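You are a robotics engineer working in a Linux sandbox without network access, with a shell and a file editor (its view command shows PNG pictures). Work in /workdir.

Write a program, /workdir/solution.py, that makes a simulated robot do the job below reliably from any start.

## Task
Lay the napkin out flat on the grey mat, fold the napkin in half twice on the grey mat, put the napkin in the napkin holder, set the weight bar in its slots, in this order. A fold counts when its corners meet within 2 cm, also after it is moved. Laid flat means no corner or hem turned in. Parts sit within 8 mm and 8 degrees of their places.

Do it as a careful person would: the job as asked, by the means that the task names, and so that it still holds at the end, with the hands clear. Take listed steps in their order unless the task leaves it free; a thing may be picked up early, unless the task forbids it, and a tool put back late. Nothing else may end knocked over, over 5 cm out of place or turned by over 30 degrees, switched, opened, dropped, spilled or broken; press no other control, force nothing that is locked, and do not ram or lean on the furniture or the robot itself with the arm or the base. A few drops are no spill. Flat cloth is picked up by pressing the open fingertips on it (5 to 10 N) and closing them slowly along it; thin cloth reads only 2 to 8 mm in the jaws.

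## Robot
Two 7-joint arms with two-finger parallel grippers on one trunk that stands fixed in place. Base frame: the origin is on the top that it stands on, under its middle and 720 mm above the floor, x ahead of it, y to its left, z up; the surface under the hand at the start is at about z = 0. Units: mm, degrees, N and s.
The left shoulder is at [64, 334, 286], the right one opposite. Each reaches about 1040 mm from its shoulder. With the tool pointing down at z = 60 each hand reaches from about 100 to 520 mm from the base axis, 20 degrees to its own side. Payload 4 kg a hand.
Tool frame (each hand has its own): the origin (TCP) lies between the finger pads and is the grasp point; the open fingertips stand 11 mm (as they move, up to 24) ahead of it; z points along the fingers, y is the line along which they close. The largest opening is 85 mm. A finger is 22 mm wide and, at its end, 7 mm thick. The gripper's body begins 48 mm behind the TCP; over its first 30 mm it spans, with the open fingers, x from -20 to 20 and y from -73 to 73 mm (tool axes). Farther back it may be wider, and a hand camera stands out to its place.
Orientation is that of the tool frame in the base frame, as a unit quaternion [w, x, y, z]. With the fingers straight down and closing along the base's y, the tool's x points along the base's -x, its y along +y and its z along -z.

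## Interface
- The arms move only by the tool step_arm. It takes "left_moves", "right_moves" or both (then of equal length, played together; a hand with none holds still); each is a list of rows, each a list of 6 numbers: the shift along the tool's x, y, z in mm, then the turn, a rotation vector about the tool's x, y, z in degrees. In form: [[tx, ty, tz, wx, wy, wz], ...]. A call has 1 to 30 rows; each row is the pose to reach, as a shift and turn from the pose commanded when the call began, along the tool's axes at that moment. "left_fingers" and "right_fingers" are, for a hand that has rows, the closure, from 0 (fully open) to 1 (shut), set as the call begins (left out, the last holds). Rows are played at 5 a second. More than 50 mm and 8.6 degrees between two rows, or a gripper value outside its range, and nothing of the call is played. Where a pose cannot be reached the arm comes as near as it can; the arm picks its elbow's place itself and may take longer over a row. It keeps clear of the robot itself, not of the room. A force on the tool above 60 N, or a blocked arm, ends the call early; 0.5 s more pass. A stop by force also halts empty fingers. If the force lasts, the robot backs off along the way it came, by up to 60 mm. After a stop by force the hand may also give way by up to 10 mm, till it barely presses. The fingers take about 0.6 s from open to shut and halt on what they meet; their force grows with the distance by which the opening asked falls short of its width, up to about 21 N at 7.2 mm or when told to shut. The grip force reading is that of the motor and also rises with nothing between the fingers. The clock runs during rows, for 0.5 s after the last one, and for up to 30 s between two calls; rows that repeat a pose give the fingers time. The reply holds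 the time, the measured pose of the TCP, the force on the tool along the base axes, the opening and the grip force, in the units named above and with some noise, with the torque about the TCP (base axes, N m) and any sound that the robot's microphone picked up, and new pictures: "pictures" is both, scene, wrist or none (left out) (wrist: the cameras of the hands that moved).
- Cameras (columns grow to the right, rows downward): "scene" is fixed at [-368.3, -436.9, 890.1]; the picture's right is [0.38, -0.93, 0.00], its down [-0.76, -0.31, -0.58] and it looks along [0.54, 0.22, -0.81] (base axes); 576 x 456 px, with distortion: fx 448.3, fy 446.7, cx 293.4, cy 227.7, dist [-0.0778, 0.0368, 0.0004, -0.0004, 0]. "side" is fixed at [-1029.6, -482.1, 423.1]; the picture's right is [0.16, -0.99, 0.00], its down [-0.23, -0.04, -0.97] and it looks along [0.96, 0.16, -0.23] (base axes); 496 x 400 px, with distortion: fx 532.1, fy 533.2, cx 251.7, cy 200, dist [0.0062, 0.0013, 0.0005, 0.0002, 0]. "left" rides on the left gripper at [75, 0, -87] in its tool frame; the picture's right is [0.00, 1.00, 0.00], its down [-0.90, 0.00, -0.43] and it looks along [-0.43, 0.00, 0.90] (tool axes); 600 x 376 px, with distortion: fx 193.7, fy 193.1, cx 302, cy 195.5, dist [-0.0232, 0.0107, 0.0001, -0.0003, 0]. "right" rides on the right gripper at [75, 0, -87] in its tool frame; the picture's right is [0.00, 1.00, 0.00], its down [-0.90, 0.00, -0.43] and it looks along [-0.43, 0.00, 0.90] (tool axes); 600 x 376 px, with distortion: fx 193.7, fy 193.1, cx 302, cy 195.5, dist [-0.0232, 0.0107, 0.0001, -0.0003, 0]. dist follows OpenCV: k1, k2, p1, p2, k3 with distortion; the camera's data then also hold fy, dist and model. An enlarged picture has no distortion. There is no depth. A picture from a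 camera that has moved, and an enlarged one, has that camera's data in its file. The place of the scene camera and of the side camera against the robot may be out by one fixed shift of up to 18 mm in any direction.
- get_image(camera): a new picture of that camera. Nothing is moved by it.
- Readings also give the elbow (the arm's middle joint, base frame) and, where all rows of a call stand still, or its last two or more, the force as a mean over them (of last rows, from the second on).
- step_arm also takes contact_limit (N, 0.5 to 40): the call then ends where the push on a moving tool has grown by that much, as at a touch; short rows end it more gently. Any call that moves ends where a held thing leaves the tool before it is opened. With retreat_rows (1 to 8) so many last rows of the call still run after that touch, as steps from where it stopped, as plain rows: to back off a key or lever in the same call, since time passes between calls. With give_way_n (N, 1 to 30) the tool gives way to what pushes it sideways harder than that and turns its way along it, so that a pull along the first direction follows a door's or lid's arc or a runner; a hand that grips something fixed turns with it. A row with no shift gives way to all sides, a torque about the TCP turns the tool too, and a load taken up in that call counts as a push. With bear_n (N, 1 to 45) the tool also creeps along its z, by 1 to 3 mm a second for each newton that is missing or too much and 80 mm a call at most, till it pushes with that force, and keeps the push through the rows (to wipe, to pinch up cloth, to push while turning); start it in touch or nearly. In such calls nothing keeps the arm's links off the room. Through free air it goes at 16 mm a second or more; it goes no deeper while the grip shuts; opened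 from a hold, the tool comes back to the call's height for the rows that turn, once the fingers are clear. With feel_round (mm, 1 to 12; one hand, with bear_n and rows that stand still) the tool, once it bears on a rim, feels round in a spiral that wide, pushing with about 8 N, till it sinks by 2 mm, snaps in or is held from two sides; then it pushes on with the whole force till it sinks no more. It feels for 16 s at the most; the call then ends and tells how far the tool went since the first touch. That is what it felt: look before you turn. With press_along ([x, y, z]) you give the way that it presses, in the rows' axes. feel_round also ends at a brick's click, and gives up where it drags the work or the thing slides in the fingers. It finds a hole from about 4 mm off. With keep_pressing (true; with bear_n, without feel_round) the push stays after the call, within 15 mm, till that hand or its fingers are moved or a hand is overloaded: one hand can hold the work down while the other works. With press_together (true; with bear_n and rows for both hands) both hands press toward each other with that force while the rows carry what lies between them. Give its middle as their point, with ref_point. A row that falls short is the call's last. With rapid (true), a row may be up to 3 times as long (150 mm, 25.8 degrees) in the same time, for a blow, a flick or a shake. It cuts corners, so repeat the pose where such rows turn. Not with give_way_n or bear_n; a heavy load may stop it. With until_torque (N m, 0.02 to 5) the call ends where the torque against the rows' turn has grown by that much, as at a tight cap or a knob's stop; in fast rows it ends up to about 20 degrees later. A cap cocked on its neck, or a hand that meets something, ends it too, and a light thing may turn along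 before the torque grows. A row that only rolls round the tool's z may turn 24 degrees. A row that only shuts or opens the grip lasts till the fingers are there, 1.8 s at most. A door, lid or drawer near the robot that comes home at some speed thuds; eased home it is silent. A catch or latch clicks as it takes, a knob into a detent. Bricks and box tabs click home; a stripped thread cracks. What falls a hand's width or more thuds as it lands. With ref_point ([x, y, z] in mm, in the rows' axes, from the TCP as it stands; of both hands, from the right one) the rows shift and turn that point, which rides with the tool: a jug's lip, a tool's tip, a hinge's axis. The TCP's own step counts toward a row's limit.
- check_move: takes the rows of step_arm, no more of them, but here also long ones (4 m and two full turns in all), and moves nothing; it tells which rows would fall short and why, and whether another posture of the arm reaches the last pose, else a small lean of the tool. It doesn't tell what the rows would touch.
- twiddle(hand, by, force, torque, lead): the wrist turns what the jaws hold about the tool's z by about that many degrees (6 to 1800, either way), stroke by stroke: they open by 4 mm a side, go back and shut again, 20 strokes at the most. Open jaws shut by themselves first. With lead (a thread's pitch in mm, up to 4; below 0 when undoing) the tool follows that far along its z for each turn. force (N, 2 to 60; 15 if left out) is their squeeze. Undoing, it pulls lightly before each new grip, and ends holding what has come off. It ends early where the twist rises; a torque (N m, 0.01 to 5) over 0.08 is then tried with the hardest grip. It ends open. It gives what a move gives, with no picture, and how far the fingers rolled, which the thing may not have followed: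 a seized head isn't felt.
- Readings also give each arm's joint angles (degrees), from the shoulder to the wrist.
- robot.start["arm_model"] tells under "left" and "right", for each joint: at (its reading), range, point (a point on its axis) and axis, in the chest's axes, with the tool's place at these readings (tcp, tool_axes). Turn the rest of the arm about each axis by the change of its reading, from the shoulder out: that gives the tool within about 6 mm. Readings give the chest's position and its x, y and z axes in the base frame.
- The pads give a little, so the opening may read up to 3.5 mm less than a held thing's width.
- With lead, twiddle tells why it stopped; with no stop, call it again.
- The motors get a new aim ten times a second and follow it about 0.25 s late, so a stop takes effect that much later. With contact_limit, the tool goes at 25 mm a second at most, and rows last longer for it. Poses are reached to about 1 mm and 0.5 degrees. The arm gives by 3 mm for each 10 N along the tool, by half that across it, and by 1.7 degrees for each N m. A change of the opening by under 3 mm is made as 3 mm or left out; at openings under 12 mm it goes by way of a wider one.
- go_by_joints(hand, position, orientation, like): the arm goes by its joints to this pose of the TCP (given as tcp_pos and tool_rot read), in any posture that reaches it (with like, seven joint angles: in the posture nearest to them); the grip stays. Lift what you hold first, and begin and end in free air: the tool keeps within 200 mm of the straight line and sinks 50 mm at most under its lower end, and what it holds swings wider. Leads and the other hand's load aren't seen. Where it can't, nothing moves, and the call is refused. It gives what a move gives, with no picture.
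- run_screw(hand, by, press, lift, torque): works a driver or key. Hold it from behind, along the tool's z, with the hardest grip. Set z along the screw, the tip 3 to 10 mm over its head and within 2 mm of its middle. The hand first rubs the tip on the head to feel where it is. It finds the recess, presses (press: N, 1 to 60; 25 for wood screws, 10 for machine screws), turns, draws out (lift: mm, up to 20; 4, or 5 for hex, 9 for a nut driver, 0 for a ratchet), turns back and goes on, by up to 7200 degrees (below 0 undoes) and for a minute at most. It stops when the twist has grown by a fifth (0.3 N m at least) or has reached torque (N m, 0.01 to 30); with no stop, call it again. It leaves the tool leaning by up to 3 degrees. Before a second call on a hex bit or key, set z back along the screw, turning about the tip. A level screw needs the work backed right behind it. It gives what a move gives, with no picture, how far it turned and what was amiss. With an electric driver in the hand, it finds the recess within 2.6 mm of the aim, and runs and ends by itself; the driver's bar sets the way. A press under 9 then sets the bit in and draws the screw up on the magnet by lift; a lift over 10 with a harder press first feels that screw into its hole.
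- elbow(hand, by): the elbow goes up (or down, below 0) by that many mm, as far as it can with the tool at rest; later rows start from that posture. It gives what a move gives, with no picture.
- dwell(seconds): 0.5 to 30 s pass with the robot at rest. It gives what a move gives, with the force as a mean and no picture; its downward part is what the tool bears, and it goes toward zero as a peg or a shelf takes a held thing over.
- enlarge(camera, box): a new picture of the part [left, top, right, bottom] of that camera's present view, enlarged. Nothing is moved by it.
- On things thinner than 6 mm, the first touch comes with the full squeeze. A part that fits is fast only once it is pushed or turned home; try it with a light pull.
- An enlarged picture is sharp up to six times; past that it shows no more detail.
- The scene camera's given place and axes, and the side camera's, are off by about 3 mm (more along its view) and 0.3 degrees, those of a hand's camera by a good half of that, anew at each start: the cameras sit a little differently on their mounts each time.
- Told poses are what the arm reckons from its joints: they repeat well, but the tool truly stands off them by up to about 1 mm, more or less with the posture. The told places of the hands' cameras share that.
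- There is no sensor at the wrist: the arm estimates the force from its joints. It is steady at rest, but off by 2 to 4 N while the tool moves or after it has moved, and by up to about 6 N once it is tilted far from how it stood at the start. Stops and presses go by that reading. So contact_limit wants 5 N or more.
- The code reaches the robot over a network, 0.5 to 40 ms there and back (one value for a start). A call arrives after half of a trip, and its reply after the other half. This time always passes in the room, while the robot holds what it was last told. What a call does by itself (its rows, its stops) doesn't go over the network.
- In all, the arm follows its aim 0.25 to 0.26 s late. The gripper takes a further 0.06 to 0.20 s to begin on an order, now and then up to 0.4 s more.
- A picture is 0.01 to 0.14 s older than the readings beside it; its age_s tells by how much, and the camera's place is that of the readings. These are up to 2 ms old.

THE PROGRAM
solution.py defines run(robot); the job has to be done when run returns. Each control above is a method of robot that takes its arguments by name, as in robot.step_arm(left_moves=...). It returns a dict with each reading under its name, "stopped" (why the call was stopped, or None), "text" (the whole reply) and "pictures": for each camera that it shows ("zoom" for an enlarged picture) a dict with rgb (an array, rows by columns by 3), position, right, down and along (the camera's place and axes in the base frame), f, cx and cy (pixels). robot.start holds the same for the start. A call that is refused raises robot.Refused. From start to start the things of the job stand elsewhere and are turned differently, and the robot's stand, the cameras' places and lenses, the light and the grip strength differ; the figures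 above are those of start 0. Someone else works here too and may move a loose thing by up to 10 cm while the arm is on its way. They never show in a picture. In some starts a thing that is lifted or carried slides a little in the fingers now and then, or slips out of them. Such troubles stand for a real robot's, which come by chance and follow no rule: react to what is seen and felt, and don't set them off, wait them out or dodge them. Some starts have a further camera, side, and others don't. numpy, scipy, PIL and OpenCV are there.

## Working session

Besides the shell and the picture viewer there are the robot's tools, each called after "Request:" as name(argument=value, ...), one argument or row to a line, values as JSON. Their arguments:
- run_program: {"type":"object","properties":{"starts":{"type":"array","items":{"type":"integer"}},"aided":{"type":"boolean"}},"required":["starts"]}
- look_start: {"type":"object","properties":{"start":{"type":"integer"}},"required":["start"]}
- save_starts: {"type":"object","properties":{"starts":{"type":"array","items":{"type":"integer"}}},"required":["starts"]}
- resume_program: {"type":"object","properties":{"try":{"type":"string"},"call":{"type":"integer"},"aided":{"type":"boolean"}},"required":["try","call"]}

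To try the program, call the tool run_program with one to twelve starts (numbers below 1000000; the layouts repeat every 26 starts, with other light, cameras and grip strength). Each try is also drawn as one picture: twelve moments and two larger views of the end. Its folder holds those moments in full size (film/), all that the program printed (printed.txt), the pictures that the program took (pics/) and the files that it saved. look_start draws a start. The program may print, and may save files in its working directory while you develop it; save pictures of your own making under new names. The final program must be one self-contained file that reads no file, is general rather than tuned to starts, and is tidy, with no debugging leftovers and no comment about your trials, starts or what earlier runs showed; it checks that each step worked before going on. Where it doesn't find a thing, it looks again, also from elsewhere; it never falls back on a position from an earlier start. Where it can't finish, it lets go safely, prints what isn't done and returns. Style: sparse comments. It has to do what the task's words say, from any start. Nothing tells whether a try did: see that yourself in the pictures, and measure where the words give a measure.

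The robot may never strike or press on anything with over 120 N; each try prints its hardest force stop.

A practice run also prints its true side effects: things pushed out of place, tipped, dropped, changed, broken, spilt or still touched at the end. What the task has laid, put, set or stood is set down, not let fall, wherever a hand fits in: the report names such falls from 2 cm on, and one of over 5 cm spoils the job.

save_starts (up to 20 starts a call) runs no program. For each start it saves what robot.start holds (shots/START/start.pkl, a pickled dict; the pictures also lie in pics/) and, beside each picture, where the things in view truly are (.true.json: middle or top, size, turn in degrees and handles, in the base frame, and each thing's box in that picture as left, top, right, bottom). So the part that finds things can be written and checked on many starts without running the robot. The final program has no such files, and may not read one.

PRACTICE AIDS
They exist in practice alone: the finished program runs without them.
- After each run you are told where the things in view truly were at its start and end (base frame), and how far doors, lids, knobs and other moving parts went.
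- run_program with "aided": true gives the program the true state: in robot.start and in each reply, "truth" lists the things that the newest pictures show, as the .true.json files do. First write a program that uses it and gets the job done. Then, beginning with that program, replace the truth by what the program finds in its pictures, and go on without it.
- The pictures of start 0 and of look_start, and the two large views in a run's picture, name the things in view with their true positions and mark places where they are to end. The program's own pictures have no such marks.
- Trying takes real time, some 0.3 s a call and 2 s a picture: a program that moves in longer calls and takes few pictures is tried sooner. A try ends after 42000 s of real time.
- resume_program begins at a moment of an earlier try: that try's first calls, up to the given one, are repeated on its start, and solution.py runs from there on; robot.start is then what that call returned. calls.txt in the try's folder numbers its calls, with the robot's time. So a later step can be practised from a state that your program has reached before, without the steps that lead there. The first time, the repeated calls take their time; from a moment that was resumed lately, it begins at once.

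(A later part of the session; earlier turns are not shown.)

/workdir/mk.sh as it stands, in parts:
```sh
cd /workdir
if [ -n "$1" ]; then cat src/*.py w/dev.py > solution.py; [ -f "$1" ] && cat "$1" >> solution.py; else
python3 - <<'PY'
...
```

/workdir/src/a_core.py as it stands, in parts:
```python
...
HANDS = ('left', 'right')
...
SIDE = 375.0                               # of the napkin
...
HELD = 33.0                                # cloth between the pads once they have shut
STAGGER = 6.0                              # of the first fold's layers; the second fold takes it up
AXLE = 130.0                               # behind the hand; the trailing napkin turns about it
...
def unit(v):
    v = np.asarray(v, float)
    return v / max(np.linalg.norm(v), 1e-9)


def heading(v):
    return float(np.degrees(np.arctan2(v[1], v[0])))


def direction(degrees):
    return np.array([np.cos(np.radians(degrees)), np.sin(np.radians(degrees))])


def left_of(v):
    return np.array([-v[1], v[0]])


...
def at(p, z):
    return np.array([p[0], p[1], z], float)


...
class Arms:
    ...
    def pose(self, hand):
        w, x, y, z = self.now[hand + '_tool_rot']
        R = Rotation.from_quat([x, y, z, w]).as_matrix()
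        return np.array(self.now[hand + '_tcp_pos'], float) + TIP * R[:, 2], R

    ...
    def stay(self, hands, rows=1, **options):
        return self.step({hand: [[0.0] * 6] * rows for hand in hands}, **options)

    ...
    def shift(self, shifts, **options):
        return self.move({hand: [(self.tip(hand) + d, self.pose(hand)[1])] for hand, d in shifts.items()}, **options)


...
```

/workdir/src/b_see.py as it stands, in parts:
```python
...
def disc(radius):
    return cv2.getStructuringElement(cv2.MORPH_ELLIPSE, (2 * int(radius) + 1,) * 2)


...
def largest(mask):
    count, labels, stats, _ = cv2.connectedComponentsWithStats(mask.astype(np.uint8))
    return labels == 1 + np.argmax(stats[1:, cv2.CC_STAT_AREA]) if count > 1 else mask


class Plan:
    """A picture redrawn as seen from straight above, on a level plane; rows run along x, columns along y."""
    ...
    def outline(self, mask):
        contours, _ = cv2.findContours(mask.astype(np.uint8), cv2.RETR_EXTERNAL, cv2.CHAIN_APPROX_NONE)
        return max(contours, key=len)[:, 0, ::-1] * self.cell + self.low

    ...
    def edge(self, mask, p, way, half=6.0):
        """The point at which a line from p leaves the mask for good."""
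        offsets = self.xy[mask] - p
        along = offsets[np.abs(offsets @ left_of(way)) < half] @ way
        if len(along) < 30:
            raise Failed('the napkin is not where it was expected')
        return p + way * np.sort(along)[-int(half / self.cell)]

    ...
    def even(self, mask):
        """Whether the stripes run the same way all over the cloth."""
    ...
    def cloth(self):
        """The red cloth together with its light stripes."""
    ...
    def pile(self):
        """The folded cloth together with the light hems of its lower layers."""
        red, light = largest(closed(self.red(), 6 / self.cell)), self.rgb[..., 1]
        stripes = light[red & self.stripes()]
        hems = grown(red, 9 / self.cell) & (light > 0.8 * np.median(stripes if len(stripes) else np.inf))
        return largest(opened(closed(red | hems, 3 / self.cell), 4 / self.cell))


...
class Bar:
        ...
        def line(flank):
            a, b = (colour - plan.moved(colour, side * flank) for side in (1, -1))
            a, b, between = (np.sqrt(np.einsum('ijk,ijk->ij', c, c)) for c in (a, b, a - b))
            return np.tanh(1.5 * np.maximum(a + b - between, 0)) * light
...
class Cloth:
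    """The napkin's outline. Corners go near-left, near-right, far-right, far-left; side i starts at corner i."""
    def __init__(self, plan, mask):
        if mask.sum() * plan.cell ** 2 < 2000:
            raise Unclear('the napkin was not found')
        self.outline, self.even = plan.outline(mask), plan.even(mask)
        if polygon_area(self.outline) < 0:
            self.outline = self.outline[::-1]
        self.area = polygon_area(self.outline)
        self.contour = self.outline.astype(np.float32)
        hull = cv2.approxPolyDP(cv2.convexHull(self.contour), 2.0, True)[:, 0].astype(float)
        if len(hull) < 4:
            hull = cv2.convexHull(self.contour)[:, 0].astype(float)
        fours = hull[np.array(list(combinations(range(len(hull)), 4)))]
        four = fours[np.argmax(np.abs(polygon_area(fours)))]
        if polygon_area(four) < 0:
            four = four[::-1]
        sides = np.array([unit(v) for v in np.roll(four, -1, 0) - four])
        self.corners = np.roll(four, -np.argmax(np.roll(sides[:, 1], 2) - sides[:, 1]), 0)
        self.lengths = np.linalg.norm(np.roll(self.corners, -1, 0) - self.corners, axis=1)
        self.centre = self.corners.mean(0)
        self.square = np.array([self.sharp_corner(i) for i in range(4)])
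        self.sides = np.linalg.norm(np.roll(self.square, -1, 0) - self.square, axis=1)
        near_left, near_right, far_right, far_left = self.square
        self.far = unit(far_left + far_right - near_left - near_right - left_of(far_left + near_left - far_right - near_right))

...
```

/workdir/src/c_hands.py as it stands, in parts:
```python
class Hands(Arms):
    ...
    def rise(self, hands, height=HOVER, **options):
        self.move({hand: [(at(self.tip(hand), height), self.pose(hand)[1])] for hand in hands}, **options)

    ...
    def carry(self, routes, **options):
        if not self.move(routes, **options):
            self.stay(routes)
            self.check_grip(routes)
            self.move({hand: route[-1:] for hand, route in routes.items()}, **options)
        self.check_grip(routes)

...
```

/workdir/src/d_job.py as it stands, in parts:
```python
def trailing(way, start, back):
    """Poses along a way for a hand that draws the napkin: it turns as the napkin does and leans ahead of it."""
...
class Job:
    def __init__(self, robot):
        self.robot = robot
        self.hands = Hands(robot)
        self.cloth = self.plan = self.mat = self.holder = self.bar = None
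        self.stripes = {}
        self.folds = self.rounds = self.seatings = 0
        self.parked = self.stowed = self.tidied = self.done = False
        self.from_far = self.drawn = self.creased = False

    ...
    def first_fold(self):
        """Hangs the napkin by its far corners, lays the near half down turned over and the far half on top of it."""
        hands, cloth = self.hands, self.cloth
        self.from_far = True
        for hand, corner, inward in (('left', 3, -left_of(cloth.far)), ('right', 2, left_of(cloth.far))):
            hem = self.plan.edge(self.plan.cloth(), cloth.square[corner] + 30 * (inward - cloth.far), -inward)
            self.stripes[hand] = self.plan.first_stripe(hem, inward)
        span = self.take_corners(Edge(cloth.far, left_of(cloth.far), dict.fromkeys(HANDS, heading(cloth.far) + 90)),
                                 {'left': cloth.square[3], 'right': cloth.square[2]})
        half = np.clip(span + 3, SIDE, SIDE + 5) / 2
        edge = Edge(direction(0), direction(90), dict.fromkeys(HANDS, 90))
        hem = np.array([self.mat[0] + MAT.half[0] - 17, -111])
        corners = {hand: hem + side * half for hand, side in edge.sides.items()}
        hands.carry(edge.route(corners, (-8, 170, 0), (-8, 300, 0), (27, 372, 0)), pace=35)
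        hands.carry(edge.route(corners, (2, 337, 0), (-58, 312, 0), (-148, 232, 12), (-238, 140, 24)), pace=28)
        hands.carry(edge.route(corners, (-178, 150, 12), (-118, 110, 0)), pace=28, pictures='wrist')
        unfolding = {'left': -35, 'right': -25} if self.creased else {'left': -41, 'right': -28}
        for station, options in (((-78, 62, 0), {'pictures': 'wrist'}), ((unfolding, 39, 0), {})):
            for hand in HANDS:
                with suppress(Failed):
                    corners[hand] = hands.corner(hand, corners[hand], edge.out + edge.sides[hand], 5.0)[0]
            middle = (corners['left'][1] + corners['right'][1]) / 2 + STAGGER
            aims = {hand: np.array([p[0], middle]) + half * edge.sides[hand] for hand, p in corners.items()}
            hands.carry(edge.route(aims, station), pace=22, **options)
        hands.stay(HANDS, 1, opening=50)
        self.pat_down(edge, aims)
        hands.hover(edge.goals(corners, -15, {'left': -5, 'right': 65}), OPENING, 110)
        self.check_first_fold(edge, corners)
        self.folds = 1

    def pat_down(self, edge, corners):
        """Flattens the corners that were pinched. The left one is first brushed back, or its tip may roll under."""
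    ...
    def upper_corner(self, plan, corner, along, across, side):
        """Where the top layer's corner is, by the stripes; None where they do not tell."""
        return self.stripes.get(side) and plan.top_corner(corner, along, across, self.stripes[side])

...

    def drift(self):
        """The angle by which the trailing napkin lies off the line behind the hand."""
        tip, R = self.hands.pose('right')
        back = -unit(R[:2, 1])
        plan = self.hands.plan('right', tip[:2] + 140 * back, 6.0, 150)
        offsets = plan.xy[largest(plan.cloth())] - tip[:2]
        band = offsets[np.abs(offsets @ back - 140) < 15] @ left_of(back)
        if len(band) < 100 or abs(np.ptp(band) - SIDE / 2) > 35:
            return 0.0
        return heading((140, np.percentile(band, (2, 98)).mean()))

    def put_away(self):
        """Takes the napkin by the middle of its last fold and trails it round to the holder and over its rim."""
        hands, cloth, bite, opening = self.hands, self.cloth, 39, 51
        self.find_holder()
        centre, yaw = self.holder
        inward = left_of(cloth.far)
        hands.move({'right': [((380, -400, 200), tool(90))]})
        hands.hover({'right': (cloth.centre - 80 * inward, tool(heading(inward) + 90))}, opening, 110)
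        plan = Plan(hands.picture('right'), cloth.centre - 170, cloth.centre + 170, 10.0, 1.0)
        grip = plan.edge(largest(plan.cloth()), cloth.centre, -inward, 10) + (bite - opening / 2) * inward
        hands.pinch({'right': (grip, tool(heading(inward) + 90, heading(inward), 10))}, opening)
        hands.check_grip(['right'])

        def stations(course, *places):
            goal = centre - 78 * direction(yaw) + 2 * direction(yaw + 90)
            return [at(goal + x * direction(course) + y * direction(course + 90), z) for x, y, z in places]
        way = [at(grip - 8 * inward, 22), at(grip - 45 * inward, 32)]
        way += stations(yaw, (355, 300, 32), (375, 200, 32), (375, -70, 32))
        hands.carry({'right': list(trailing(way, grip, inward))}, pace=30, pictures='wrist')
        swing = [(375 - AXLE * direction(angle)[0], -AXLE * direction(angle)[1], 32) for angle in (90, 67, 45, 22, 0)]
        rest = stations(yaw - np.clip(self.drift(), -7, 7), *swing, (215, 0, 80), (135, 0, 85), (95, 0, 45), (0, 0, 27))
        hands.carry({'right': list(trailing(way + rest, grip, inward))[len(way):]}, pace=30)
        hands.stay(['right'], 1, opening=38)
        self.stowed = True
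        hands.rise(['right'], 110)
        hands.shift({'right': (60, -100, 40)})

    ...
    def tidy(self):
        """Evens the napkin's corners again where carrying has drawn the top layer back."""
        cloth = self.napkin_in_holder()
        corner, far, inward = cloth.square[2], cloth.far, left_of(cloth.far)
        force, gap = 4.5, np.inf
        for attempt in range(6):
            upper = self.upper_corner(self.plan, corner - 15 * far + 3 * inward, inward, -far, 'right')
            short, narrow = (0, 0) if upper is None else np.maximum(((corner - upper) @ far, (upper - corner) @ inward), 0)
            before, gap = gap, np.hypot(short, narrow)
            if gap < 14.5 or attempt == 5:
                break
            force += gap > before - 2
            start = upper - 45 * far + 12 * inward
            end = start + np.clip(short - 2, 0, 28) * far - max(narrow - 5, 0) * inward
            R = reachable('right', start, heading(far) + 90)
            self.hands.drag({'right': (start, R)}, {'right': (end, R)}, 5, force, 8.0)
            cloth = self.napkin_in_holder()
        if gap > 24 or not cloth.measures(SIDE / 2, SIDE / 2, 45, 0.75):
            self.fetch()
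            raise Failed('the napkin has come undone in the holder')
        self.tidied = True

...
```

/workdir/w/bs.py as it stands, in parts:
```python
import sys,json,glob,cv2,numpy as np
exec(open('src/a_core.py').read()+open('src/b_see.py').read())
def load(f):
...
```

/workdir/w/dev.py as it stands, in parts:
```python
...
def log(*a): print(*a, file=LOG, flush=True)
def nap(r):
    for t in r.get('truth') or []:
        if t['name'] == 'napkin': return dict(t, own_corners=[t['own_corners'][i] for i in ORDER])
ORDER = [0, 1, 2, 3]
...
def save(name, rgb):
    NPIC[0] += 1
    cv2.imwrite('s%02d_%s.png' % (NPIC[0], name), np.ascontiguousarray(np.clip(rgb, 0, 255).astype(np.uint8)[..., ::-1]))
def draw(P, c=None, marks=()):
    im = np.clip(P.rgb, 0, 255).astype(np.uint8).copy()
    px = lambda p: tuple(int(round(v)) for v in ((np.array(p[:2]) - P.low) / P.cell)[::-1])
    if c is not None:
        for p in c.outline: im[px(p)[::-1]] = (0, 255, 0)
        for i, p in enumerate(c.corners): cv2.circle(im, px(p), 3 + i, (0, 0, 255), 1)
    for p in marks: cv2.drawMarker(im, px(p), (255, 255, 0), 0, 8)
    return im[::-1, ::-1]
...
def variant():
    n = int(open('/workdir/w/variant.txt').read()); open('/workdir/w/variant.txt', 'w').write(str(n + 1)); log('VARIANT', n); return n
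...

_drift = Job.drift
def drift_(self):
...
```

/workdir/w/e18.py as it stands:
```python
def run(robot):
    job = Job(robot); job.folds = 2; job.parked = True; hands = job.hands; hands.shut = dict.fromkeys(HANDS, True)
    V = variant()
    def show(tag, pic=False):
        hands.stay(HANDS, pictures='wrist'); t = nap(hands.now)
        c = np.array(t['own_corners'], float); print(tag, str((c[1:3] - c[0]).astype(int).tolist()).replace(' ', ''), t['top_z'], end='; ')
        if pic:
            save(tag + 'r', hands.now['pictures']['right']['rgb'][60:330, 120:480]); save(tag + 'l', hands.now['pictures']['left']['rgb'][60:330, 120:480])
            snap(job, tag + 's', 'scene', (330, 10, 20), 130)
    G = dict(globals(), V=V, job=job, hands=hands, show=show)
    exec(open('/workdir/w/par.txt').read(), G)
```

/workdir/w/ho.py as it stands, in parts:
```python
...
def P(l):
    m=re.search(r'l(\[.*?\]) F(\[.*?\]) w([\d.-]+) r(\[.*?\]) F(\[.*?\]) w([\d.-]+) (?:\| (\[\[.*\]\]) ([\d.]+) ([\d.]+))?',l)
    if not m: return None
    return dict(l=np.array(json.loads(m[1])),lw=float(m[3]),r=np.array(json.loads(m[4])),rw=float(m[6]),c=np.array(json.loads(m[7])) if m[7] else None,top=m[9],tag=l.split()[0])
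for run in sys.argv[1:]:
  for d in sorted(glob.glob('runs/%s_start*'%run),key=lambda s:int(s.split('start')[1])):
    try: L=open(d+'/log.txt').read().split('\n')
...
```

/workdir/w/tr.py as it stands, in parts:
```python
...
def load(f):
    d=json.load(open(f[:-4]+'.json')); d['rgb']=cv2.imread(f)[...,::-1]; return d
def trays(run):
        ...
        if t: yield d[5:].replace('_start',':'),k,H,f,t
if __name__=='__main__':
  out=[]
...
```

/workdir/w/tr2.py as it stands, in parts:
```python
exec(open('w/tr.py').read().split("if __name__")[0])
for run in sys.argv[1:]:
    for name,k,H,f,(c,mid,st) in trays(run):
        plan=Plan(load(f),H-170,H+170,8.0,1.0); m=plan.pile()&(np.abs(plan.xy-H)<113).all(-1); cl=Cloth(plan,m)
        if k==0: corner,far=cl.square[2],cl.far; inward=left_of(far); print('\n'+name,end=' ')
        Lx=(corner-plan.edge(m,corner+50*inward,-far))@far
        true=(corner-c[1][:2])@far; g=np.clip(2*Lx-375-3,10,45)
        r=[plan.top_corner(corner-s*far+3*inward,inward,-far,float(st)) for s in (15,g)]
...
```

```bash
cd /workdir && for s in 209_start179; do echo == $s; awk '/ORDER/{f=1} f{print} /LETGO/{if(f)exit}' runs/$s/log.txt | grep -v "^swing\|STRIPE\|EDGE\|press" | sed 's/ r[0-9]* / /; s/  */ /g; s/F\[[-0-9,]*\] //g' | cut -c1-200; done; for s in 191_start151 209_start172; do echo == $s; awk '/ORDER/{f=1} f{print} /pat_down|press:2 .*w0.0/{if(f)exit}' runs/$s/log.txt | grep -v "^swing\|STRIPE\|EDGE\|press" | sed 's/ r[0-9]* / /; s/  */ /g; s/F\[[-0-9,]*\] //g' | cut -c1-200; done
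```

```text
== 209_start179
 ORDER [0, 1, 2, 3]
 SHEAR -10.0 sides [373, 373, 372, 374]
hover:8 t135.7 l[417,65,74] w38.4 r[384,-291,75] w38.4 | [[55,91,1],[24,-281,1],[396,-302,1],[428,69,2]] 0.98 5.0
 CORNER [431. 72.] ([431.1, 69.8], -179, -93)
 CORNER [ 397. -300.] ([396.6, -302.7], 82, 177)
pinch:1 t139.0 l[419,61,1] w0.0 r[384,-294,1] w1.6 | [[68,93,1],[39,-283,1],[384,-298,1],[420,62,0]] 0.96 14.0
 P take_corners first_fold left 1.78 2.00 7.7 0.0
 P take_corners first_fold right 2.19 2.00 6.0 1.6
 X weak l
gather:1 t140.5 l[418,61,1] w38.0 r[384,-294,1] w1.6 | [[68,93,1],[39,-283,1],[383,-298,1],[424,62,1]] 0.96 14.0
rise:1 t141.2 l[418,62,26] w38.0 r[384,-294,1] w1.6 | [[68,93,1],[39,-283,1],[384,-298,1],[433,60,1]] 0.96 14.0
hover:2 t142.2 l[416,64,75] w38.0 r[384,-294,1] w1.6 | [[68,93,1],[39,-283,1],[384,-298,1],[433,60,1]] 0.96 14.0
 CORNER [431. 70.] ([432.8, 58.8], 167, -76)
pinch:1 t145.8 l[422,45,1] w2.0 r[384,-294,1] w1.6 | [[82,99,1],[49,-274,1],[384,-298,1],[419,63,2]] 0.96 18.0
 P take_corners first_fold left 1.88 2.40 8.0 2.0
take_corner:3 t146.9 l[411,47,37] w2.0 r[374,-293,39] w1.6 | [[82,99,1],[49,-274,1],[374,-298,38],[413,65,39]] 0.93 55.0
first_fold:11 t149.6 l[425,66,373] w2.0 r[424,-287,373] w1.6 | [[458,85,33],[447,-286,30],[425,-291,372],[425,84,374]] 0.09 390.0
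first_fold:15 t153.2 l[162,67,142] w2.0 r[161,-291,141] w1.6 | [[400,86,4],[406,-288,7],[161,-295,140],[163,84,142]] 0.66 157.0
first_fold:6 t154.9 l[280,67,110] w2.0 r[280,-291,109] w1.6 | [[400,86,4],[407,-288,7],[280,-295,108],[281,84,111]] 0.51 127.0
 CORNER [399. 76.] ([401.8, 83.9], 178, -92)
 CORNER [ 399. -298.] ([410.0, -290.0], 90, 180)
first_fold:4 t156.3 l[324,83,62] w2.0 r[333,-276,62] w1.6 | [[401,86,4],[406,-288,7],[333,-280,62],[325,100,63]] 0.48 79.0
 CORNER [402. 84.] ([402.7, 84.9], -180, -93)
 CORNER [ 410. -290.] ([410.3, -288.8], 90, -178)
first_fold:3 t157.6 l[361,84,40] w2.0 r[382,-275,39] w1.6 | [[405,89,4],[406,-287,7],[382,-279,39],[361,101,41]] 0.45 57.0
first_fold:1 t160.1 l[363,79,43] w50.4 r[382,-271,41] w50.4 | [[405,89,5],[406,-287,5],[428,-270,1],[353,91,16]] 0.48 18.0
pat_down:1 t160.9 l[378,97,43] w50.4 r[387,-286,47] w50.4 | [[405,89,5],[406,-287,5],[428,-270,1],[353,91,16]] 0.48 18.0
pat_down:1 t162.1 l[378,97,43] w0.0 r[387,-286,47] w0.0 | [[405,89,5],[406,-287,5],[428,-270,1],[353,91,16]] 0.48 18.0
pat_down:11 t164.8 l[381,84,31] w0.0 r[387,-286,47] w0.0 | [[405,89,5],[406,-287,5],[428,-270,1],[353,91,16]] 0.48 18.0
rise:2 t168.5 l[380,82,73] w0.0 r[388,-274,72] w0.0 | [[405,88,5],[406,-287,4],[428,-270,1],[353,90,16]] 0.48 18.0
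hover:2 t169.6 l[389,89,111] w85.2 r[396,-224,110] w85.2 | [[405,88,5],[406,-287,4],[428,-270,1],[353,90,16]] 0.48 18.0
 U f0 l est-guess [-20, 13] err [30, 8] stripe 39.008363690856434
 LETGO the corners of the first fold do not meet
== 191_start151
 ORDER [0, 1, 2, 3]
 SHEAR -8.4 sides [371, 372, 377, 373]
hover:8 t165.6 l[420,68,75] w38.1 r[384,-296,75] w38.4 | [[57,89,1],[26,-281,1],[397,-307,1],[429,69,3]] 0.97 5.0
 CORNER [432. 74.] ([432.9, 69.9], -177, -93)
 CORNER [ 398. -306.] ([397.6, -307.4], 82, 178)
pinch:1 t170.2 l[420,61,1] w0.0 r[386,-298,2] w1.9 | [[71,91,1],[40,-282,1],[385,-301,1],[421,61,0]] 0.95 14.0
 P take_corners first_fold left 1.86 2.00 6.7 0.0
 P take_corners first_fold right 1.70 2.00 8.1 1.9
 X weak l
gather:1 t171.9 l[420,61,1] w38.1 r[386,-298,2] w1.9 | [[71,91,1],[40,-282,1],[385,-301,1],[443,63,0]] 0.97 14.0
rise:1 t172.7 l[419,63,27] w38.1 r[386,-298,2] w1.9 | [[71,91,1],[40,-282,1],[385,-301,1],[443,63,2]] 0.97 14.0
hover:2 t173.6 l[419,64,74] w38.1 r[386,-298,2] w1.9 | [[71,91,1],[40,-282,1],[385,-301,1],[443,63,2]] 0.97 14.0
 CORNER [433. 70.] ([444.9, 66.5], -180, -100)
pinch:1 t177.8 l[430,58,1] w1.9 r[386,-298,2] w1.9 | [[87,101,1],[46,-275,1],[385,-301,1],[430,62,1]] 0.96 14.0
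 P take_corners first_fold left 2.02 2.40 7.2 1.9
take_corner:3 t178.9 l[420,60,37] w1.9 r[376,-298,39] w1.9 | [[87,101,1],[46,-275,1],[375,-301,37],[420,63,37]] 0.94 51.0
first_fold:11 t181.6 l[422,70,373] w1.9 r[423,-292,372] w1.9 | [[453,76,29],[465,-299,30],[423,-294,371],[422,74,373]] 0.12 386.0
first_fold:15 t185.2 l[159,71,140] w1.9 r[158,-291,140] w1.9 | [[397,75,9],[399,-301,9],[157,-293,139],[159,74,139]] 0.66 152.0
first_fold:6 t186.9 l[278,69,110] w1.9 r[280,-291,110] w1.9 | [[397,75,9],[399,-301,9],[279,-294,109],[278,73,109]] 0.51 123.0
 CORNER [397. 78.] ([403.4, 73.4], 178, -92)
 CORNER [ 397. -300.] ([406.1, -303.3], 89, -179)
first_fold:4 t188.3 l[326,74,62] w1.9 r[327,-290,62] w1.9 | [[397,75,9],[399,-301,9],[327,-293,61],[326,77,62]] 0.5 76.0
 CORNER [403. 73.] ([402.1, 73.7], -180, -90)
 CORNER [ 406. -303.] ([404.3, -303.8], 87, -180)
first_fold:3 t189.5 l[361,72,38] w1.9 r[377,-291,38] w1.9 | [[397,75,9],[399,-301,9],[377,-293,38],[361,76,38]] 0.47 52.0
first_fold:1 t190.6 l[361,72,39] w50.5 r[377,-291,39] w49.9 | [[398,75,2],[402,-302,4],[411,-292,2],[402,78,2]] 0.51 16.0
first_fold:1 t191.5 l[380,70,50] w50.5 r[382,-287,50] w49.9 | [[398,75,2],[402,-302,4],[411,-292,2],[402,78,2]] 0.51 16.0
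first_fold:1 t192.6 l[380,70,50] w0.0 r[382,-287,50] w0.0 | [[398,75,2],[402,-302,4],[411,-292,2],[402,78,2]] 0.51 16.0
== 209_start172
 ORDER [0, 1, 2, 3]
 SHEAR -5.9 sides [371, 373, 378, 374]
hover:8 t136.1 l[416,65,75] w38.5 r[384,-298,75] w38.5 | [[54,90,1],[25,-280,1],[397,-307,1],[427,70,3]] 0.99 6.0
 CORNER [431. 72.] ([430.1, 70.9], -177, -93)
 CORNER [ 398. -306.] ([396.4, -305.8], 82, 177)
pinch:1 t139.5 l[417,63,1] w1.4 r[383,-296,1] w1.4 | [[75,96,1],[42,-280,1],[383,-303,1],[416,64,0]] 0.95 15.0
 P take_corners first_fold left 1.79 2.00 7.0 1.4
 P take_corners first_fold right 1.94 2.00 6.0 1.4
take_corner:3 t140.6 l[407,65,36] w1.4 r[373,-296,38] w1.4 | [[75,96,1],[42,-280,1],[373,-303,37],[406,67,35]] 0.92 51.0
first_fold:11 t143.4 l[425,72,372] w1.4 r[426,-291,372] w1.4 | [[460,75,31],[460,-299,28],[426,-298,372],[425,73,371]] 0.11 386.0
first_fold:15 t146.9 l[160,71,140] w1.4 r[161,-296,139] w1.4 | [[397,75,11],[404,-299,11],[161,-302,139],[160,73,139]] 0.66 152.0
first_fold:6 t148.6 l[280,71,110] w1.4 r[280,-293,110] w1.4 | [[397,75,11],[404,-299,11],[280,-299,109],[280,73,109]] 0.51 123.0
 CORNER [399. 79.] ([402.5, 74.6], 177, -90)
 CORNER [ 399. -301.] ([407.8, -297.1], 90, -176)
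first_fold:4 t150.0 l[326,78,61] w1.4 r[331,-288,62] w1.4 | [[397,75,11],[404,-299,11],[332,-294,61],[326,79,60]] 0.51 75.0
 CORNER [403. 75.] ([402.0, 75.3], 179, -90)
 CORNER [ 408. -297.] ([405.7, -297.5], 86, -176)
first_fold:3 t151.2 l[361,77,39] w1.4 r[377,-288,39] w1.4 | [[397,75,11],[404,-299,11],[378,-294,39],[361,78,38]] 0.48 52.0
first_fold:1 t152.5 l[361,78,40] w50.4 r[377,-288,39] w50.4 | [[401,77,1],[404,-298,10],[420,-281,1],[389,88,4]] 0.51 16.0
pat_down:1 t153.2 l[380,74,50] w50.4 r[384,-284,51] w50.4 | [[401,77,1],[404,-298,10],[420,-281,1],[389,88,4]] 0.51 16.0
```

```bash
cd /workdir && cat > w/tr3.py <<'E'
exec(open('w/tr.py').read().split("if __name__")[0])
g=lambda v:str(np.round(v).astype(int).tolist()).replace(' ','')
for run in sys.argv[1:]:
    for name,k,H,f,(c,mid,st) in trays(run):
        plan=Plan(load(f),H-170,H+170,8.0,1.0); m=plan.pile()&(np.abs(plan.xy-H)<113).all(-1); cl=Cloth(plan,m)
        if k==0: corner,far=cl.square[2],cl.far; inward=left_of(far); print('\n'+name[4:],end=' ')
        if k<2: print(g((c[:,:2]-corner)@far),*(['y',g((c[:,:2]-corner)@inward),'sq',g([(cl.square[2]-corner)@far,(cl.square[2]-corner)@inward]),'z',g(c[1:3,2]-5),'s%.0f'%max(np.linalg.norm(a-b) for a in c for b in c)] if k else []),end=' ')
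E
python3 w/tr3.py 187 191 209
```

```text
136 [2,-29,-9,-2] [2,-7,-5,-2] y [9,12,1,0] sq [0,0] z [5,7] s14 
137 [0,-16,-1,1] [0,-6,0,2] y [6,10,5,2] sq [-2,0] z [5,5] s12 
138 [5,-19,-1,4] [5,-6,6,7] y [6,8,7,0] sq [2,1] z [6,7] s16 
139 [-1,-105,-83,-2] [-1,-105,-82,-2] y [14,21,16,3] sq [-2,1] z [10,9] s105 
140 [-3,-23,-6,-2] [-3,-11,-2,0] y [5,10,8,1] sq [-1,1] z [6,6] s15 
141 [1,-26,-5,0] [1,-5,10,12] y [7,8,12,5] sq [8,4] z [6,6] s18 
142 [-1,-27,-11,-2] [-1,-10,-3,-1] y [7,11,8,2] sq [0,0] z [7,7] s15 
143 [0,-22,-5,-2] [0,-10,-2,-2] y [7,15,11,2] sq [-1,0] z [6,7] s16 
144 [0,-29,-1,2] [1,-6,0,3] y [8,9,5,0] sq [1,0] z [6,6] s14 
145 [-3,-20,-3,0] [-3,-3,2,3] y [2,10,8,3] sq [-2,2] z [4,4] s10 
146 [2,-29,-1,0] [2,-8,2,1] y [9,5,4,1] sq [4,0] z [5,5] s12 
147 [-5,-33,-5,0] [-5,-12,-4,0] y [9,11,5,1] sq [0,1] z [5,6] s16 
148 [5,-25,-6,1] [5,-8,1,2] y [4,12,10,2] sq [2,0] z [7,7] s17 
149 [-3,-26,-7,-2] [-3,-14,-5,-2] y [6,6,3,-1] sq [1,1] z [5,5] s14 
150 [-1,-23,-8,-2] [-1,-9,-2,-1] y [5,4,3,0] sq [0,0] z [5,4] s10 
151 [-2,-34,-10,0] [-2,-11,-1,1] y [7,5,6,1] sq [2,0] z [5,5] s14 
152 [-1,-23,-8,-1] [-1,-10,-3,-1] y [3,12,8,2] sq [2,1] z [6,6] s14 
153 [-4,-26,-13,-3] [-4,-13,-5,-2] y [3,4,2,-2] sq [-4,-1] z [7,7] s14 
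154 [4,-20,-3,1] [4,-9,2,3] y [11,11,12,3] sq [3,0] z [6,6] s16 
155 [-4,-19,-4,-8] [-4,-9,4,-4] y [7,13,13,3] sq [7,0] z [7,6] s14 
170 [-2,-24,3,2] [-2,2,10,5] y [3,13,11,3] sq [7,1] z [4,3] s15 
171 [-2,-24,-2,-1] [-2,-8,-1,-1] y [4,8,4,-2] sq [-1,0] z [6,6] s13 
172 [-3,-31,-9,-3] [-3,-10,-5,-3] y [5,10,7,-1] sq [-1,-1] z [5,5] s14 
173 [-1,-28,-6,0] [0,-6,9,11] y [8,10,11,6] sq [10,3] z [4,4] s18 
174 [1,-23,-1,1] [1,-4,11,11] y [6,9,9,4] sq [8,4] z [5,6] s16 
175 [2,-14,2,4] [2,-6,3,5] y [4,10,10,1] sq [1,0] z [8,9] s16 
176 [-8,-29,-16,-4] [-8,-7,-4,2] y [3,6,4,6] sq [6,3] z [5,4] s10 
177 [-5,-41,-7,-2] 
178 [-5,-30,-12,-4] [-5,-6,-3,-1] y [-1,6,6,3] sq [-5,0] z [4,3] s8 
179 [1,-24,-5,-1] [1,-10,4,4] y [15,11,13,3] sq [4,-2] z [7,8] s18 
180 [-3,-34,-11,-3] [-3,-16,-7,-3] y [7,11,7,2] sq [1,0] z [7,6] s17 
181 [0,-24,-6,0] [0,-5,10,12] y [3,4,8,3] sq [8,4] z [5,5] s18 
```

```bash
cd /workdir && cat > w/rel.py <<'E'
exec(open('w/ho.py').read().split('for run')[0])
rows=[]
for run in sys.argv[1:]:
  for d in sorted(glob.glob('runs/%s_start*'%run),key=lambda s:int(s.split('start')[1])):
    try: L=open(d+'/log.txt').read().split('\n')
    except Exception: continue
    for i,l in enumerate(L):
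        if 'ORDER' in l:
            S=[]
            for x in L[i+1:]:
                if 'LETGO' in x or 'TRUE' in x: break
                if P(x): S.append(dict(P(x),t=float(x.split()[1][1:])))
            k=[j for j,p in enumerate(S) if p['tag']=='first_fold:1']
            if not k or S[0]['c'] is None: break
            h,a=S[k[0]-1],S[k[0]]
            rows.append((((a['c']-h['c'])[2,1]+(a['c']-h['c'])[3,1])/2,d[5:].replace('_start',':'),'w',h['lw'],h['rw'],'hands',h['l'][1]-h['r'][1],'hem',h['c'][3,1]-h['c'][2,1],'off',h['c'][3,1]-h['l'][1],h['c'][2,1]-h['r'][1],'L',f((a['c']-h['c'])[3,:2]),'R',f((a['c']-h['c'])[2,:2]),'dt %.1f'%(a['t']-h['t']),L[i+1].split()[1]))
            break
rows.sort()
for r in rows[:5]+rows[5:-12:4]+rows[-12:]: print(*r[1:])
print(len(rows),np.percentile([r[0] for r in rows],(10,50,75,90)))
E
python3 w/rel.py 181 185 187 191 197 209
```

```text
191:144 w 2.0 2.0 hands 360 hem 371 off 7 -4 L [46,-2] R [29,-4] dt 1.7 -10.0
185:116 w 2.0 2.0 hands 364 hem 373 off 4 -5 L [48,-2] R [32,-3] dt 1.1 -9.5
181:98 w 2.0 1.6 hands 360 hem 372 off 6 -6 L [40,-1] R [37,-2] dt 1.4 -7.4
187:136 w 2.0 2.0 hands 361 hem 371 off 4 -6 L [44,-1] R [32,-2] dt 1.4 -7.3
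191:154 w 1.5 1.9 hands 364 hem 373 off 4 -5 L [51,-2] R [33,-1] dt 1.4 -6.9
197:169 w 1.5 2.0 hands 361 hem 370 off 3 -6 L [48,0] R [28,-3] dt 1.3 -11.0
191:153 w 2.0 2.0 hands 360 hem 373 off 6 -7 L [39,0] R [34,-2] dt 1.3 -9.0
191:150 w 1.9 1.6 hands 363 hem 371 off 5 -3 L [43,-1] R [37,0] dt 1.3 -7.9
185:118 w 2.0 2.0 hands 362 hem 372 off 5 -5 L [34,2] R [35,-2] dt 1.2 -8.0
197:168 w 1.9 1.9 hands 360 hem 375 off 5 -10 L [34,-1] R [35,1] dt 1.3 -7.8
209:180 w 2.0 2.0 hands 360 hem 372 off 8 -4 L [40,1] R [37,0] dt 1.3 -9.9
181:97 w 2.0 2.0 hands 359 hem 375 off 8 -8 L [45,2] R [36,0] dt 1.1 -8.5
197:161 w 2.0 1.5 hands 362 hem 372 off 7 -3 L [42,1] R [37,1] dt 1.4 -8.9
185:113 w 1.7 1.7 hands 366 hem 372 off 1 -5 L [44,3] R [34,0] dt 1.3 -10.0
191:151 w 1.9 1.9 hands 363 hem 369 off 4 -2 L [41,2] R [34,1] dt 1.1 -8.4
185:119 w 2.0 1.6 hands 364 hem 371 off 1 -6 L [40,3] R [35,1] dt 1.3 -7.5
197:89 w 1.9 1.9 hands 361 hem 371 off 4 -6 L [39,3] R [33,1] dt 1.1 -7.8
197:145 w 2.0 1.6 hands 362 hem 370 off 4 -4 L [43,4] R [37,1] dt 1.1 -8.0
209:176 w 2.0 2.0 hands 359 hem 369 off 4 -6 L [38,4] R [36,2] dt 1.3 -10.1
197:113 w 1.7 1.7 hands 365 hem 372 off 2 -5 L [38,5] R [36,2] dt 1.4 -9.4
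185:115 w 2.0 2.0 hands 364 hem 373 off 2 -7 L [36,5] R [39,3] dt 1.3 -6.4
191:148 w 1.5 1.5 hands 367 hem 372 off 2 -3 L [40,6] R [37,3] dt 1.3 -6.3
209:178 w 2.0 1.6 hands 362 hem 372 off 5 -5 L [36,6] R [40,4] dt 1.1 -8.4
181:90 w 2.0 1.6 hands 364 hem 371 off 3 -4 L [34,6] R [41,5] dt 1.3 -6.9
191:145 w 1.6 1.6 hands 363 hem 371 off 4 -4 L [40,7] R [40,5] dt 1.5 -7.9
191:152 w 1.9 1.9 hands 364 hem 371 off 2 -5 L [38,6] R [39,6] dt 1.2 -6.4
209:170 w 1.7 1.7 hands 366 hem 371 off 1 -4 L [38,7] R [38,7] dt 1.3 -8.9
181:94 w 2.0 1.6 hands 362 hem 372 off 6 -4 L [37,8] R [41,10] dt 1.1 -8.0
209:172 w 1.4 1.4 hands 365 hem 372 off 1 -6 L [28,10] R [42,13] dt 1.3 -5.9
185:117 w 1.4 2.2 hands 361 hem 360 off 1 2 L [15,22] R [47,20] dt 1.1 -7.5
67 [-1.   1.   2.   5.2]
```

```bash
cd /workdir && python3 - <<'E'
p='src/d_job.py'; s=open(p).read()
s=s.replace('''        force, gap = 4.5, np.inf
        for attempt in range(6):
            upper = self.upper_corner(self.plan, corner - 15 * far + 3 * inward, inward, -far, 'right')
            short, narrow = (0, 0) if upper is None else np.maximum(((corner - upper) @ far, (upper - corner) @ inward), 0)
            before, gap = gap, np.hypot(short, narrow)
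''','''        force, gap = 4.5, np.inf
        for attempt in range(6):
            # The stripes repeat; the length from the hems to the fold tells roughly how much the top layer lacks.
            length = (corner - self.plan.edge(cloth.mask, corner + 50 * inward, -far)) @ far
            guess = corner - np.clip((2 * length - SIDE + self.lack) / 2, 10, 45) * far + 3 * inward
            upper = self.upper_corner(self.plan, guess, inward, -far, 'right')
            short, narrow = (0, 0) if upper is None else np.maximum(((corner - upper) @ far, (upper - corner) @ inward), 0)
            before, gap, self.lack = gap, np.hypot(short, narrow), max(short - 14, 10)
''')
s=s.replace("        self.stowed = True\n        hands.rise(['right'], 110)","        self.stowed, self.lack = True, 30\n        hands.rise(['right'], 110)")
s=s.replace("self.folds = self.rounds = self.seatings = 0","self.folds = self.rounds = self.lack = self.seatings = 0")
open(p,'w').write(s)
p='src/b_see.py'; s=open(p).read()
s=s.replace("self.outline, self.even = plan.outline(mask), plan.even(mask)","self.mask, self.outline, self.even = mask, plan.outline(mask), plan.even(mask)")
open(p,'w').write(s)
E
grep " 151.2 s" runs/209_start172/calls.txt | cut -c1-60; grep " 154.2 s" runs/197_start117/calls.txt | cut -c1-60
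cat > w/e23.py <<'E'

def run(robot):
    job = Job(robot); job.parked = True; hands = job.hands; hands.shut = dict.fromkeys(HANDS, True)
    V = variant(); f = lambda v: str(np.round(v).astype(int).tolist()).replace(' ', '')
    def show(tag):
        hands.stay(HANDS, pictures='wrist'); c = np.array(nap(hands.now)['own_corners'], float)
        print(tag, 'L', f(c[3] - c[0]), 'R', f(c[2] - c[1]), end='; ')
    G = dict(globals(), V=V, job=job, hands=hands, show=show)
    exec(open('/workdir/w/par.txt').read(), G)
E
cat > w/par.txt <<'E'
V %= 3; print('V', V, end=' ')
if V == 0: hands.stay(HANDS, 1, opening=50)
for h in [(), HANDS, HANDS[::-1]][V]: hands.stay([h], 1, opening=50)
show('after')
E
echo 0 > w/variant.txt; sh mk.sh w/e23.py
```

```text
69 151.2 s step_arm
72 154.2 s step_arm
1496 solution.py
```

Request:
resume_program(
  try="209_start172",
  call=69,
  aided=true,
)

```text
start 172: the program ran to its end; ended at 153 s after 2 calls; force stops 0; side effects: none; picture: runs/210_start172/film.png
truly, at the start (base frame, mm): napkin middle [270.0, -94.0, 10.0], its own corners [[187.0, 85.0, 1.0], [112.0, -180.0, 1.0], [231.0, -221.0, 9.0], [381.0, 42.0, 1.0]], 54% lying open; grey mat top [182.0, -180.0, 0.0], turned -90.0 degrees; napkin holder top [100.0, -580.0, 4.0], turned -90.0 degrees; weight bar middle [282.0, -525.0, 17.0], turned 96.0 degrees; napkin holder middle [100.0, -580.0, 21.0], turned -90.0 degrees
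truly, at the end (base frame, mm): napkin middle [317.0, -110.0, 2.0], its own corners [[401.0, 77.0, 1.0], [404.0, -298.0, 10.0], [420.0, -281.0, 1.0], [389.0, 88.0, 4.0]], 51% lying open; grey mat top [182.0, -180.0, 0.0], turned -90.0 degrees; napkin holder top [100.0, -580.0, 4.0], turned -90.0 degrees; weight bar middle [601.0, -571.0, 17.0], turned -90.0 degrees; plate rack leaflet middle [404.0, 120.0, -172.0], turned -90.0 degrees; fittings case leaflet middle [404.0, -480.0, -172.0], turned -90.0 degrees; napkin holder middle [100.0, -580.0, 21.0], turned -90.0 degrees
V 0 after L [-12,11,3] R [16,17,-9];
```

Request:
resume_program(
  try="209_start172",
  call=69,
  aided=true,
)

```text
start 172: the program ran to its end; ended at 154 s after 3 calls; force stops 0; side effects: none; picture: runs/211_start172/film.png
truly, at the start (base frame, mm): napkin middle [270.0, -94.0, 10.0], its own corners [[187.0, 85.0, 1.0], [112.0, -180.0, 1.0], [231.0, -221.0, 9.0], [381.0, 42.0, 1.0]], 54% lying open; grey mat top [182.0, -180.0, 0.0], turned -90.0 degrees; napkin holder top [100.0, -580.0, 4.0], turned -90.0 degrees; weight bar middle [282.0, -525.0, 17.0], turned 96.0 degrees; napkin holder middle [100.0, -580.0, 21.0], turned -90.0 degrees
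truly, at the end (base frame, mm): napkin middle [318.0, -115.0, 2.0], its own corners [[400.0, 76.0, 5.0], [406.0, -299.0, 1.0], [410.0, -299.0, 1.0], [408.0, 75.0, 3.0]], 52% lying open; grey mat top [182.0, -180.0, 0.0], turned -90.0 degrees; napkin holder top [100.0, -580.0, 4.0], turned -90.0 degrees; weight bar middle [601.0, -571.0, 17.0], turned -90.0 degrees; plate rack leaflet middle [404.0, 120.0, -172.0], turned -90.0 degrees; fittings case leaflet middle [404.0, -480.0, -172.0], turned -90.0 degrees; napkin holder middle [100.0, -580.0, 21.0], turned -90.0 degrees
V 1 after L [8,-1,-2] R [4,0,0];
```

Request:
resume_program(
  try="209_start172",
  call=69,
  aided=true,
)

```text
start 172: the program ran to its end; ended at 154 s after 3 calls; force stops 0; side effects: none; picture: runs/212_start172/film.png
truly, at the start (base frame, mm): napkin middle [270.0, -94.0, 10.0], its own corners [[187.0, 85.0, 1.0], [112.0, -180.0, 1.0], [231.0, -221.0, 9.0], [381.0, 42.0, 1.0]], 54% lying open; grey mat top [182.0, -180.0, 0.0], turned -90.0 degrees; napkin holder top [100.0, -580.0, 4.0], turned -90.0 degrees; weight bar middle [282.0, -525.0, 17.0], turned 96.0 degrees; napkin holder middle [100.0, -580.0, 21.0], turned -90.0 degrees
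truly, at the end (base frame, mm): napkin middle [318.0, -109.0, 2.0], its own corners [[401.0, 77.0, 1.0], [404.0, -298.0, 10.0], [426.0, -275.0, 1.0], [389.0, 91.0, 3.0]], 52% lying open; grey mat top [182.0, -180.0, 0.0], turned -90.0 degrees; napkin holder top [100.0, -580.0, 4.0], turned -90.0 degrees; weight bar middle [601.0, -571.0, 17.0], turned -90.0 degrees; plate rack leaflet middle [404.0, 120.0, -172.0], turned -90.0 degrees; fittings case leaflet middle [404.0, -480.0, -172.0], turned -90.0 degrees; napkin holder middle [100.0, -580.0, 21.0], turned -90.0 degrees
V 2 after L [-12,14,2] R [22,23,-9];
```

```bash
cd /workdir
cat > w/par.txt <<'E'
V %= 3; dl, dr, dy = [(0, 4, 3), (-3, 6, 2), (0, 0, 5)][V]; print('V', dl, dr, dy, end=' ')
hands.shift({'left': (dl, dy, 0), 'right': (dr, dy, 0)})
for h in HANDS: hands.stay([h], 1, opening=50)
show('after')
E
echo 0 > w/variant.txt
```

```text
(no output)
```

Request:
resume_program(
  try="209_start172",
  call=69,
  aided=true,
)

```text
start 172: the program ran to its end; ended at 155 s after 4 calls; force stops 0; side effects: none; picture: runs/213_start172/film.png
truly, at the start (base frame, mm): napkin middle [270.0, -94.0, 10.0], its own corners [[187.0, 85.0, 1.0], [112.0, -180.0, 1.0], [231.0, -221.0, 9.0], [381.0, 42.0, 1.0]], 54% lying open; grey mat top [182.0, -180.0, 0.0], turned -90.0 degrees; napkin holder top [100.0, -580.0, 4.0], turned -90.0 degrees; weight bar middle [282.0, -525.0, 17.0], turned 96.0 degrees; napkin holder middle [100.0, -580.0, 21.0], turned -90.0 degrees
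truly, at the end (base frame, mm): napkin middle [320.0, -114.0, 2.0], its own corners [[400.0, 76.0, 4.0], [406.0, -299.0, 5.0], [418.0, -295.0, 1.0], [407.0, 79.0, 2.0]], 52% lying open; grey mat top [182.0, -180.0, 0.0], turned -90.0 degrees; napkin holder top [100.0, -580.0, 4.0], turned -90.0 degrees; weight bar middle [601.0, -571.0, 17.0], turned -90.0 degrees; plate rack leaflet middle [404.0, 120.0, -172.0], turned -90.0 degrees; fittings case leaflet middle [404.0, -480.0, -172.0], turned -90.0 degrees; napkin holder middle [100.0, -580.0, 21.0], turned -90.0 degrees
V 0 4 3 after L [7,3,-2] R [12,4,-4];
```

Request:
resume_program(
  try="209_start172",
  call=69,
  aided=true,
)

```text
start 172: the program ran to its end; ended at 155 s after 4 calls; force stops 0; side effects: none; picture: runs/214_start172/film.png
truly, at the start (base frame, mm): napkin middle [270.0, -94.0, 10.0], its own corners [[187.0, 85.0, 1.0], [112.0, -180.0, 1.0], [231.0, -221.0, 9.0], [381.0, 42.0, 1.0]], 54% lying open; grey mat top [182.0, -180.0, 0.0], turned -90.0 degrees; napkin holder top [100.0, -580.0, 4.0], turned -90.0 degrees; weight bar middle [282.0, -525.0, 17.0], turned 96.0 degrees; napkin holder middle [100.0, -580.0, 21.0], turned -90.0 degrees
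truly, at the end (base frame, mm): napkin middle [320.0, -115.0, 2.0], its own corners [[400.0, 76.0, 4.0], [406.0, -300.0, 6.0], [416.0, -296.0, 1.0], [408.0, 77.0, 3.0]], 52% lying open; grey mat top [182.0, -180.0, 0.0], turned -90.0 degrees; napkin holder top [100.0, -580.0, 4.0], turned -90.0 degrees; weight bar middle [601.0, -571.0, 17.0], turned -90.0 degrees; plate rack leaflet middle [404.0, 120.0, -172.0], turned -90.0 degrees; fittings case leaflet middle [404.0, -480.0, -172.0], turned -90.0 degrees; napkin holder middle [100.0, -580.0, 21.0], turned -90.0 degrees
V -3 6 2 after L [8,1,-1] R [10,4,-5];
```

Request:
resume_program(
  try="209_start172",
  call=69,
  aided=true,
)

```text
start 172: the program ran to its end; ended at 155 s after 4 calls; force stops 0; side effects: none; picture: runs/215_start172/film.png
truly, at the start (base frame, mm): napkin middle [270.0, -94.0, 10.0], its own corners [[187.0, 85.0, 1.0], [112.0, -180.0, 1.0], [231.0, -221.0, 9.0], [381.0, 42.0, 1.0]], 54% lying open; grey mat top [182.0, -180.0, 0.0], turned -90.0 degrees; napkin holder top [100.0, -580.0, 4.0], turned -90.0 degrees; weight bar middle [282.0, -525.0, 17.0], turned 96.0 degrees; napkin holder middle [100.0, -580.0, 21.0], turned -90.0 degrees
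truly, at the end (base frame, mm): napkin middle [320.0, -113.0, 2.0], its own corners [[401.0, 76.0, 2.0], [405.0, -299.0, 7.0], [419.0, -291.0, 1.0], [404.0, 81.0, 2.0]], 52% lying open; grey mat top [182.0, -180.0, 0.0], turned -90.0 degrees; napkin holder top [100.0, -580.0, 4.0], turned -90.0 degrees; weight bar middle [601.0, -571.0, 17.0], turned -90.0 degrees; plate rack leaflet middle [404.0, 120.0, -172.0], turned -90.0 degrees; fittings case leaflet middle [404.0, -480.0, -172.0], turned -90.0 degrees; napkin holder middle [100.0, -580.0, 21.0], turned -90.0 degrees
V 0 0 5 after L [3,5,0] R [14,8,-6];
```

```bash
cd /workdir && python3 - <<'E'
p='src/d_job.py'; s=open(p).read()
s=s.replace('''        hands.stay(HANDS, 1, opening=50)
        self.pat_down(edge, aims)''','''        # Where the layer falls depends on which corner is freed first.
        for hand in HANDS:
            hands.stay([hand], 1, opening=50)
        self.pat_down(edge, aims)''')
s=s.replace("{'left': -35, 'right': -25} if self.creased else {'left': -41, 'right': -28}","{'left': -37, 'right': -25} if self.creased else {'left': -41, 'right': -27}")
old=s[s.index("    def drift(self):"):s.index("    def put_away")]
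new='''    def tail(self, distance, level):
        """The middle of the trailing napkin so far behind the hand, and the angle by which it lies off the hand's line."""
        tip, R = self.hands.pose('right')
        back = -unit(R[:2, 1])
        plan = self.hands.plan('right', tip[:2] + distance * back, level, 150)
        offsets = plan.xy[largest(plan.cloth())] - tip[:2]
        band = offsets[np.abs(offsets @ back - distance) < 15] @ left_of(back)
        aside = np.percentile(band, (2, 98)).mean() if len(band) > 100 and abs(np.ptp(band) - SIDE / 2) < 35 else 0.0
        return tip[:2] + distance * back + aside * left_of(back), heading((distance, aside))

'''
s=s.replace(old,new)
old=s[s.index("        rest = stations(yaw - np.clip"):s.index("        hands.stay(['right'], 1, opening=38)")]
new='''        course = yaw - np.clip(self.tail(140, 6.0)[1], -7, 7)
        rest = stations(course, *swing, (215, 0, 80), (135, 0, 85), (95, 0, 45), (50, 0, 36), (0, 0, 27))
        *poses, (last, R) = list(trailing(way + rest, grip, inward))[len(way):]
        hands.carry({'right': poses}, pace=30, pictures='wrist')
        aside = (self.tail(90, 12.0)[0] - centre) @ direction(yaw + 90)
        hands.carry({'right': [(last + at(steer(self, aside) * direction(yaw + 90), 0), R)]}, pace=30)
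'''
s=s.replace(old,new)
open(p,'w').write(s)
p='w/dev.py'; s=open(p).read()
s=s[:s.index("_drift = Job.drift")]
s+='''_tail = Job.tail
def tail_(self, distance, level):
    r = _tail(self, distance, level); tip, R = self.hands.pose('right'); back = -unit(R[:2, 1]); t = nap(self.hands.now)
    o = np.array(t['centre'][:2]) - tip[:2] if t else back
    if distance > 100: log('  X drift %.1f/%.1f' % (r[1], heading((o @ back, o @ left_of(back)))))
    else: log('  X aside %.1f/%.1f' % ((r[0] - self.holder[0])[1], (tip[:2] + o - self.holder[0])[1]))
    P = self.hands.plan('right', tip[:2] + 100 * back, level, 150); m = largest(P.cloth()); im = draw(P, None, [r[0]]).copy()
    im[(m & ~(cv2.erode(m.astype(np.uint8), disc(1)) > 0))[::-1, ::-1]] = (0, 255, 0); save('drift%d' % distance, im)
    return r
Job.tail = tail_
def steer(job, aside):
    d = [-7, 0, 7][variant() % 3]; log('  X steer', d); return d
'''
open(p,'w').write(s)
p='src/a_core.py'; s=open(p).read()
s=s.replace("STAGGER = 6.0 ","STAGGER = 9.0 "); open(p,'w').write(s)
E
grep -n STAGGER src/*.py; echo 0 > w/variant.txt; sh mk.sh dev
```

```text
src/a_core.py:27:STAGGER = 9.0                              # of the first fold's layers; the second fold takes it up
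src/d_job.py:273:            middle = (corners['left'][1] + corners['right'][1]) / 2 + STAGGER
1495 solution.py
```

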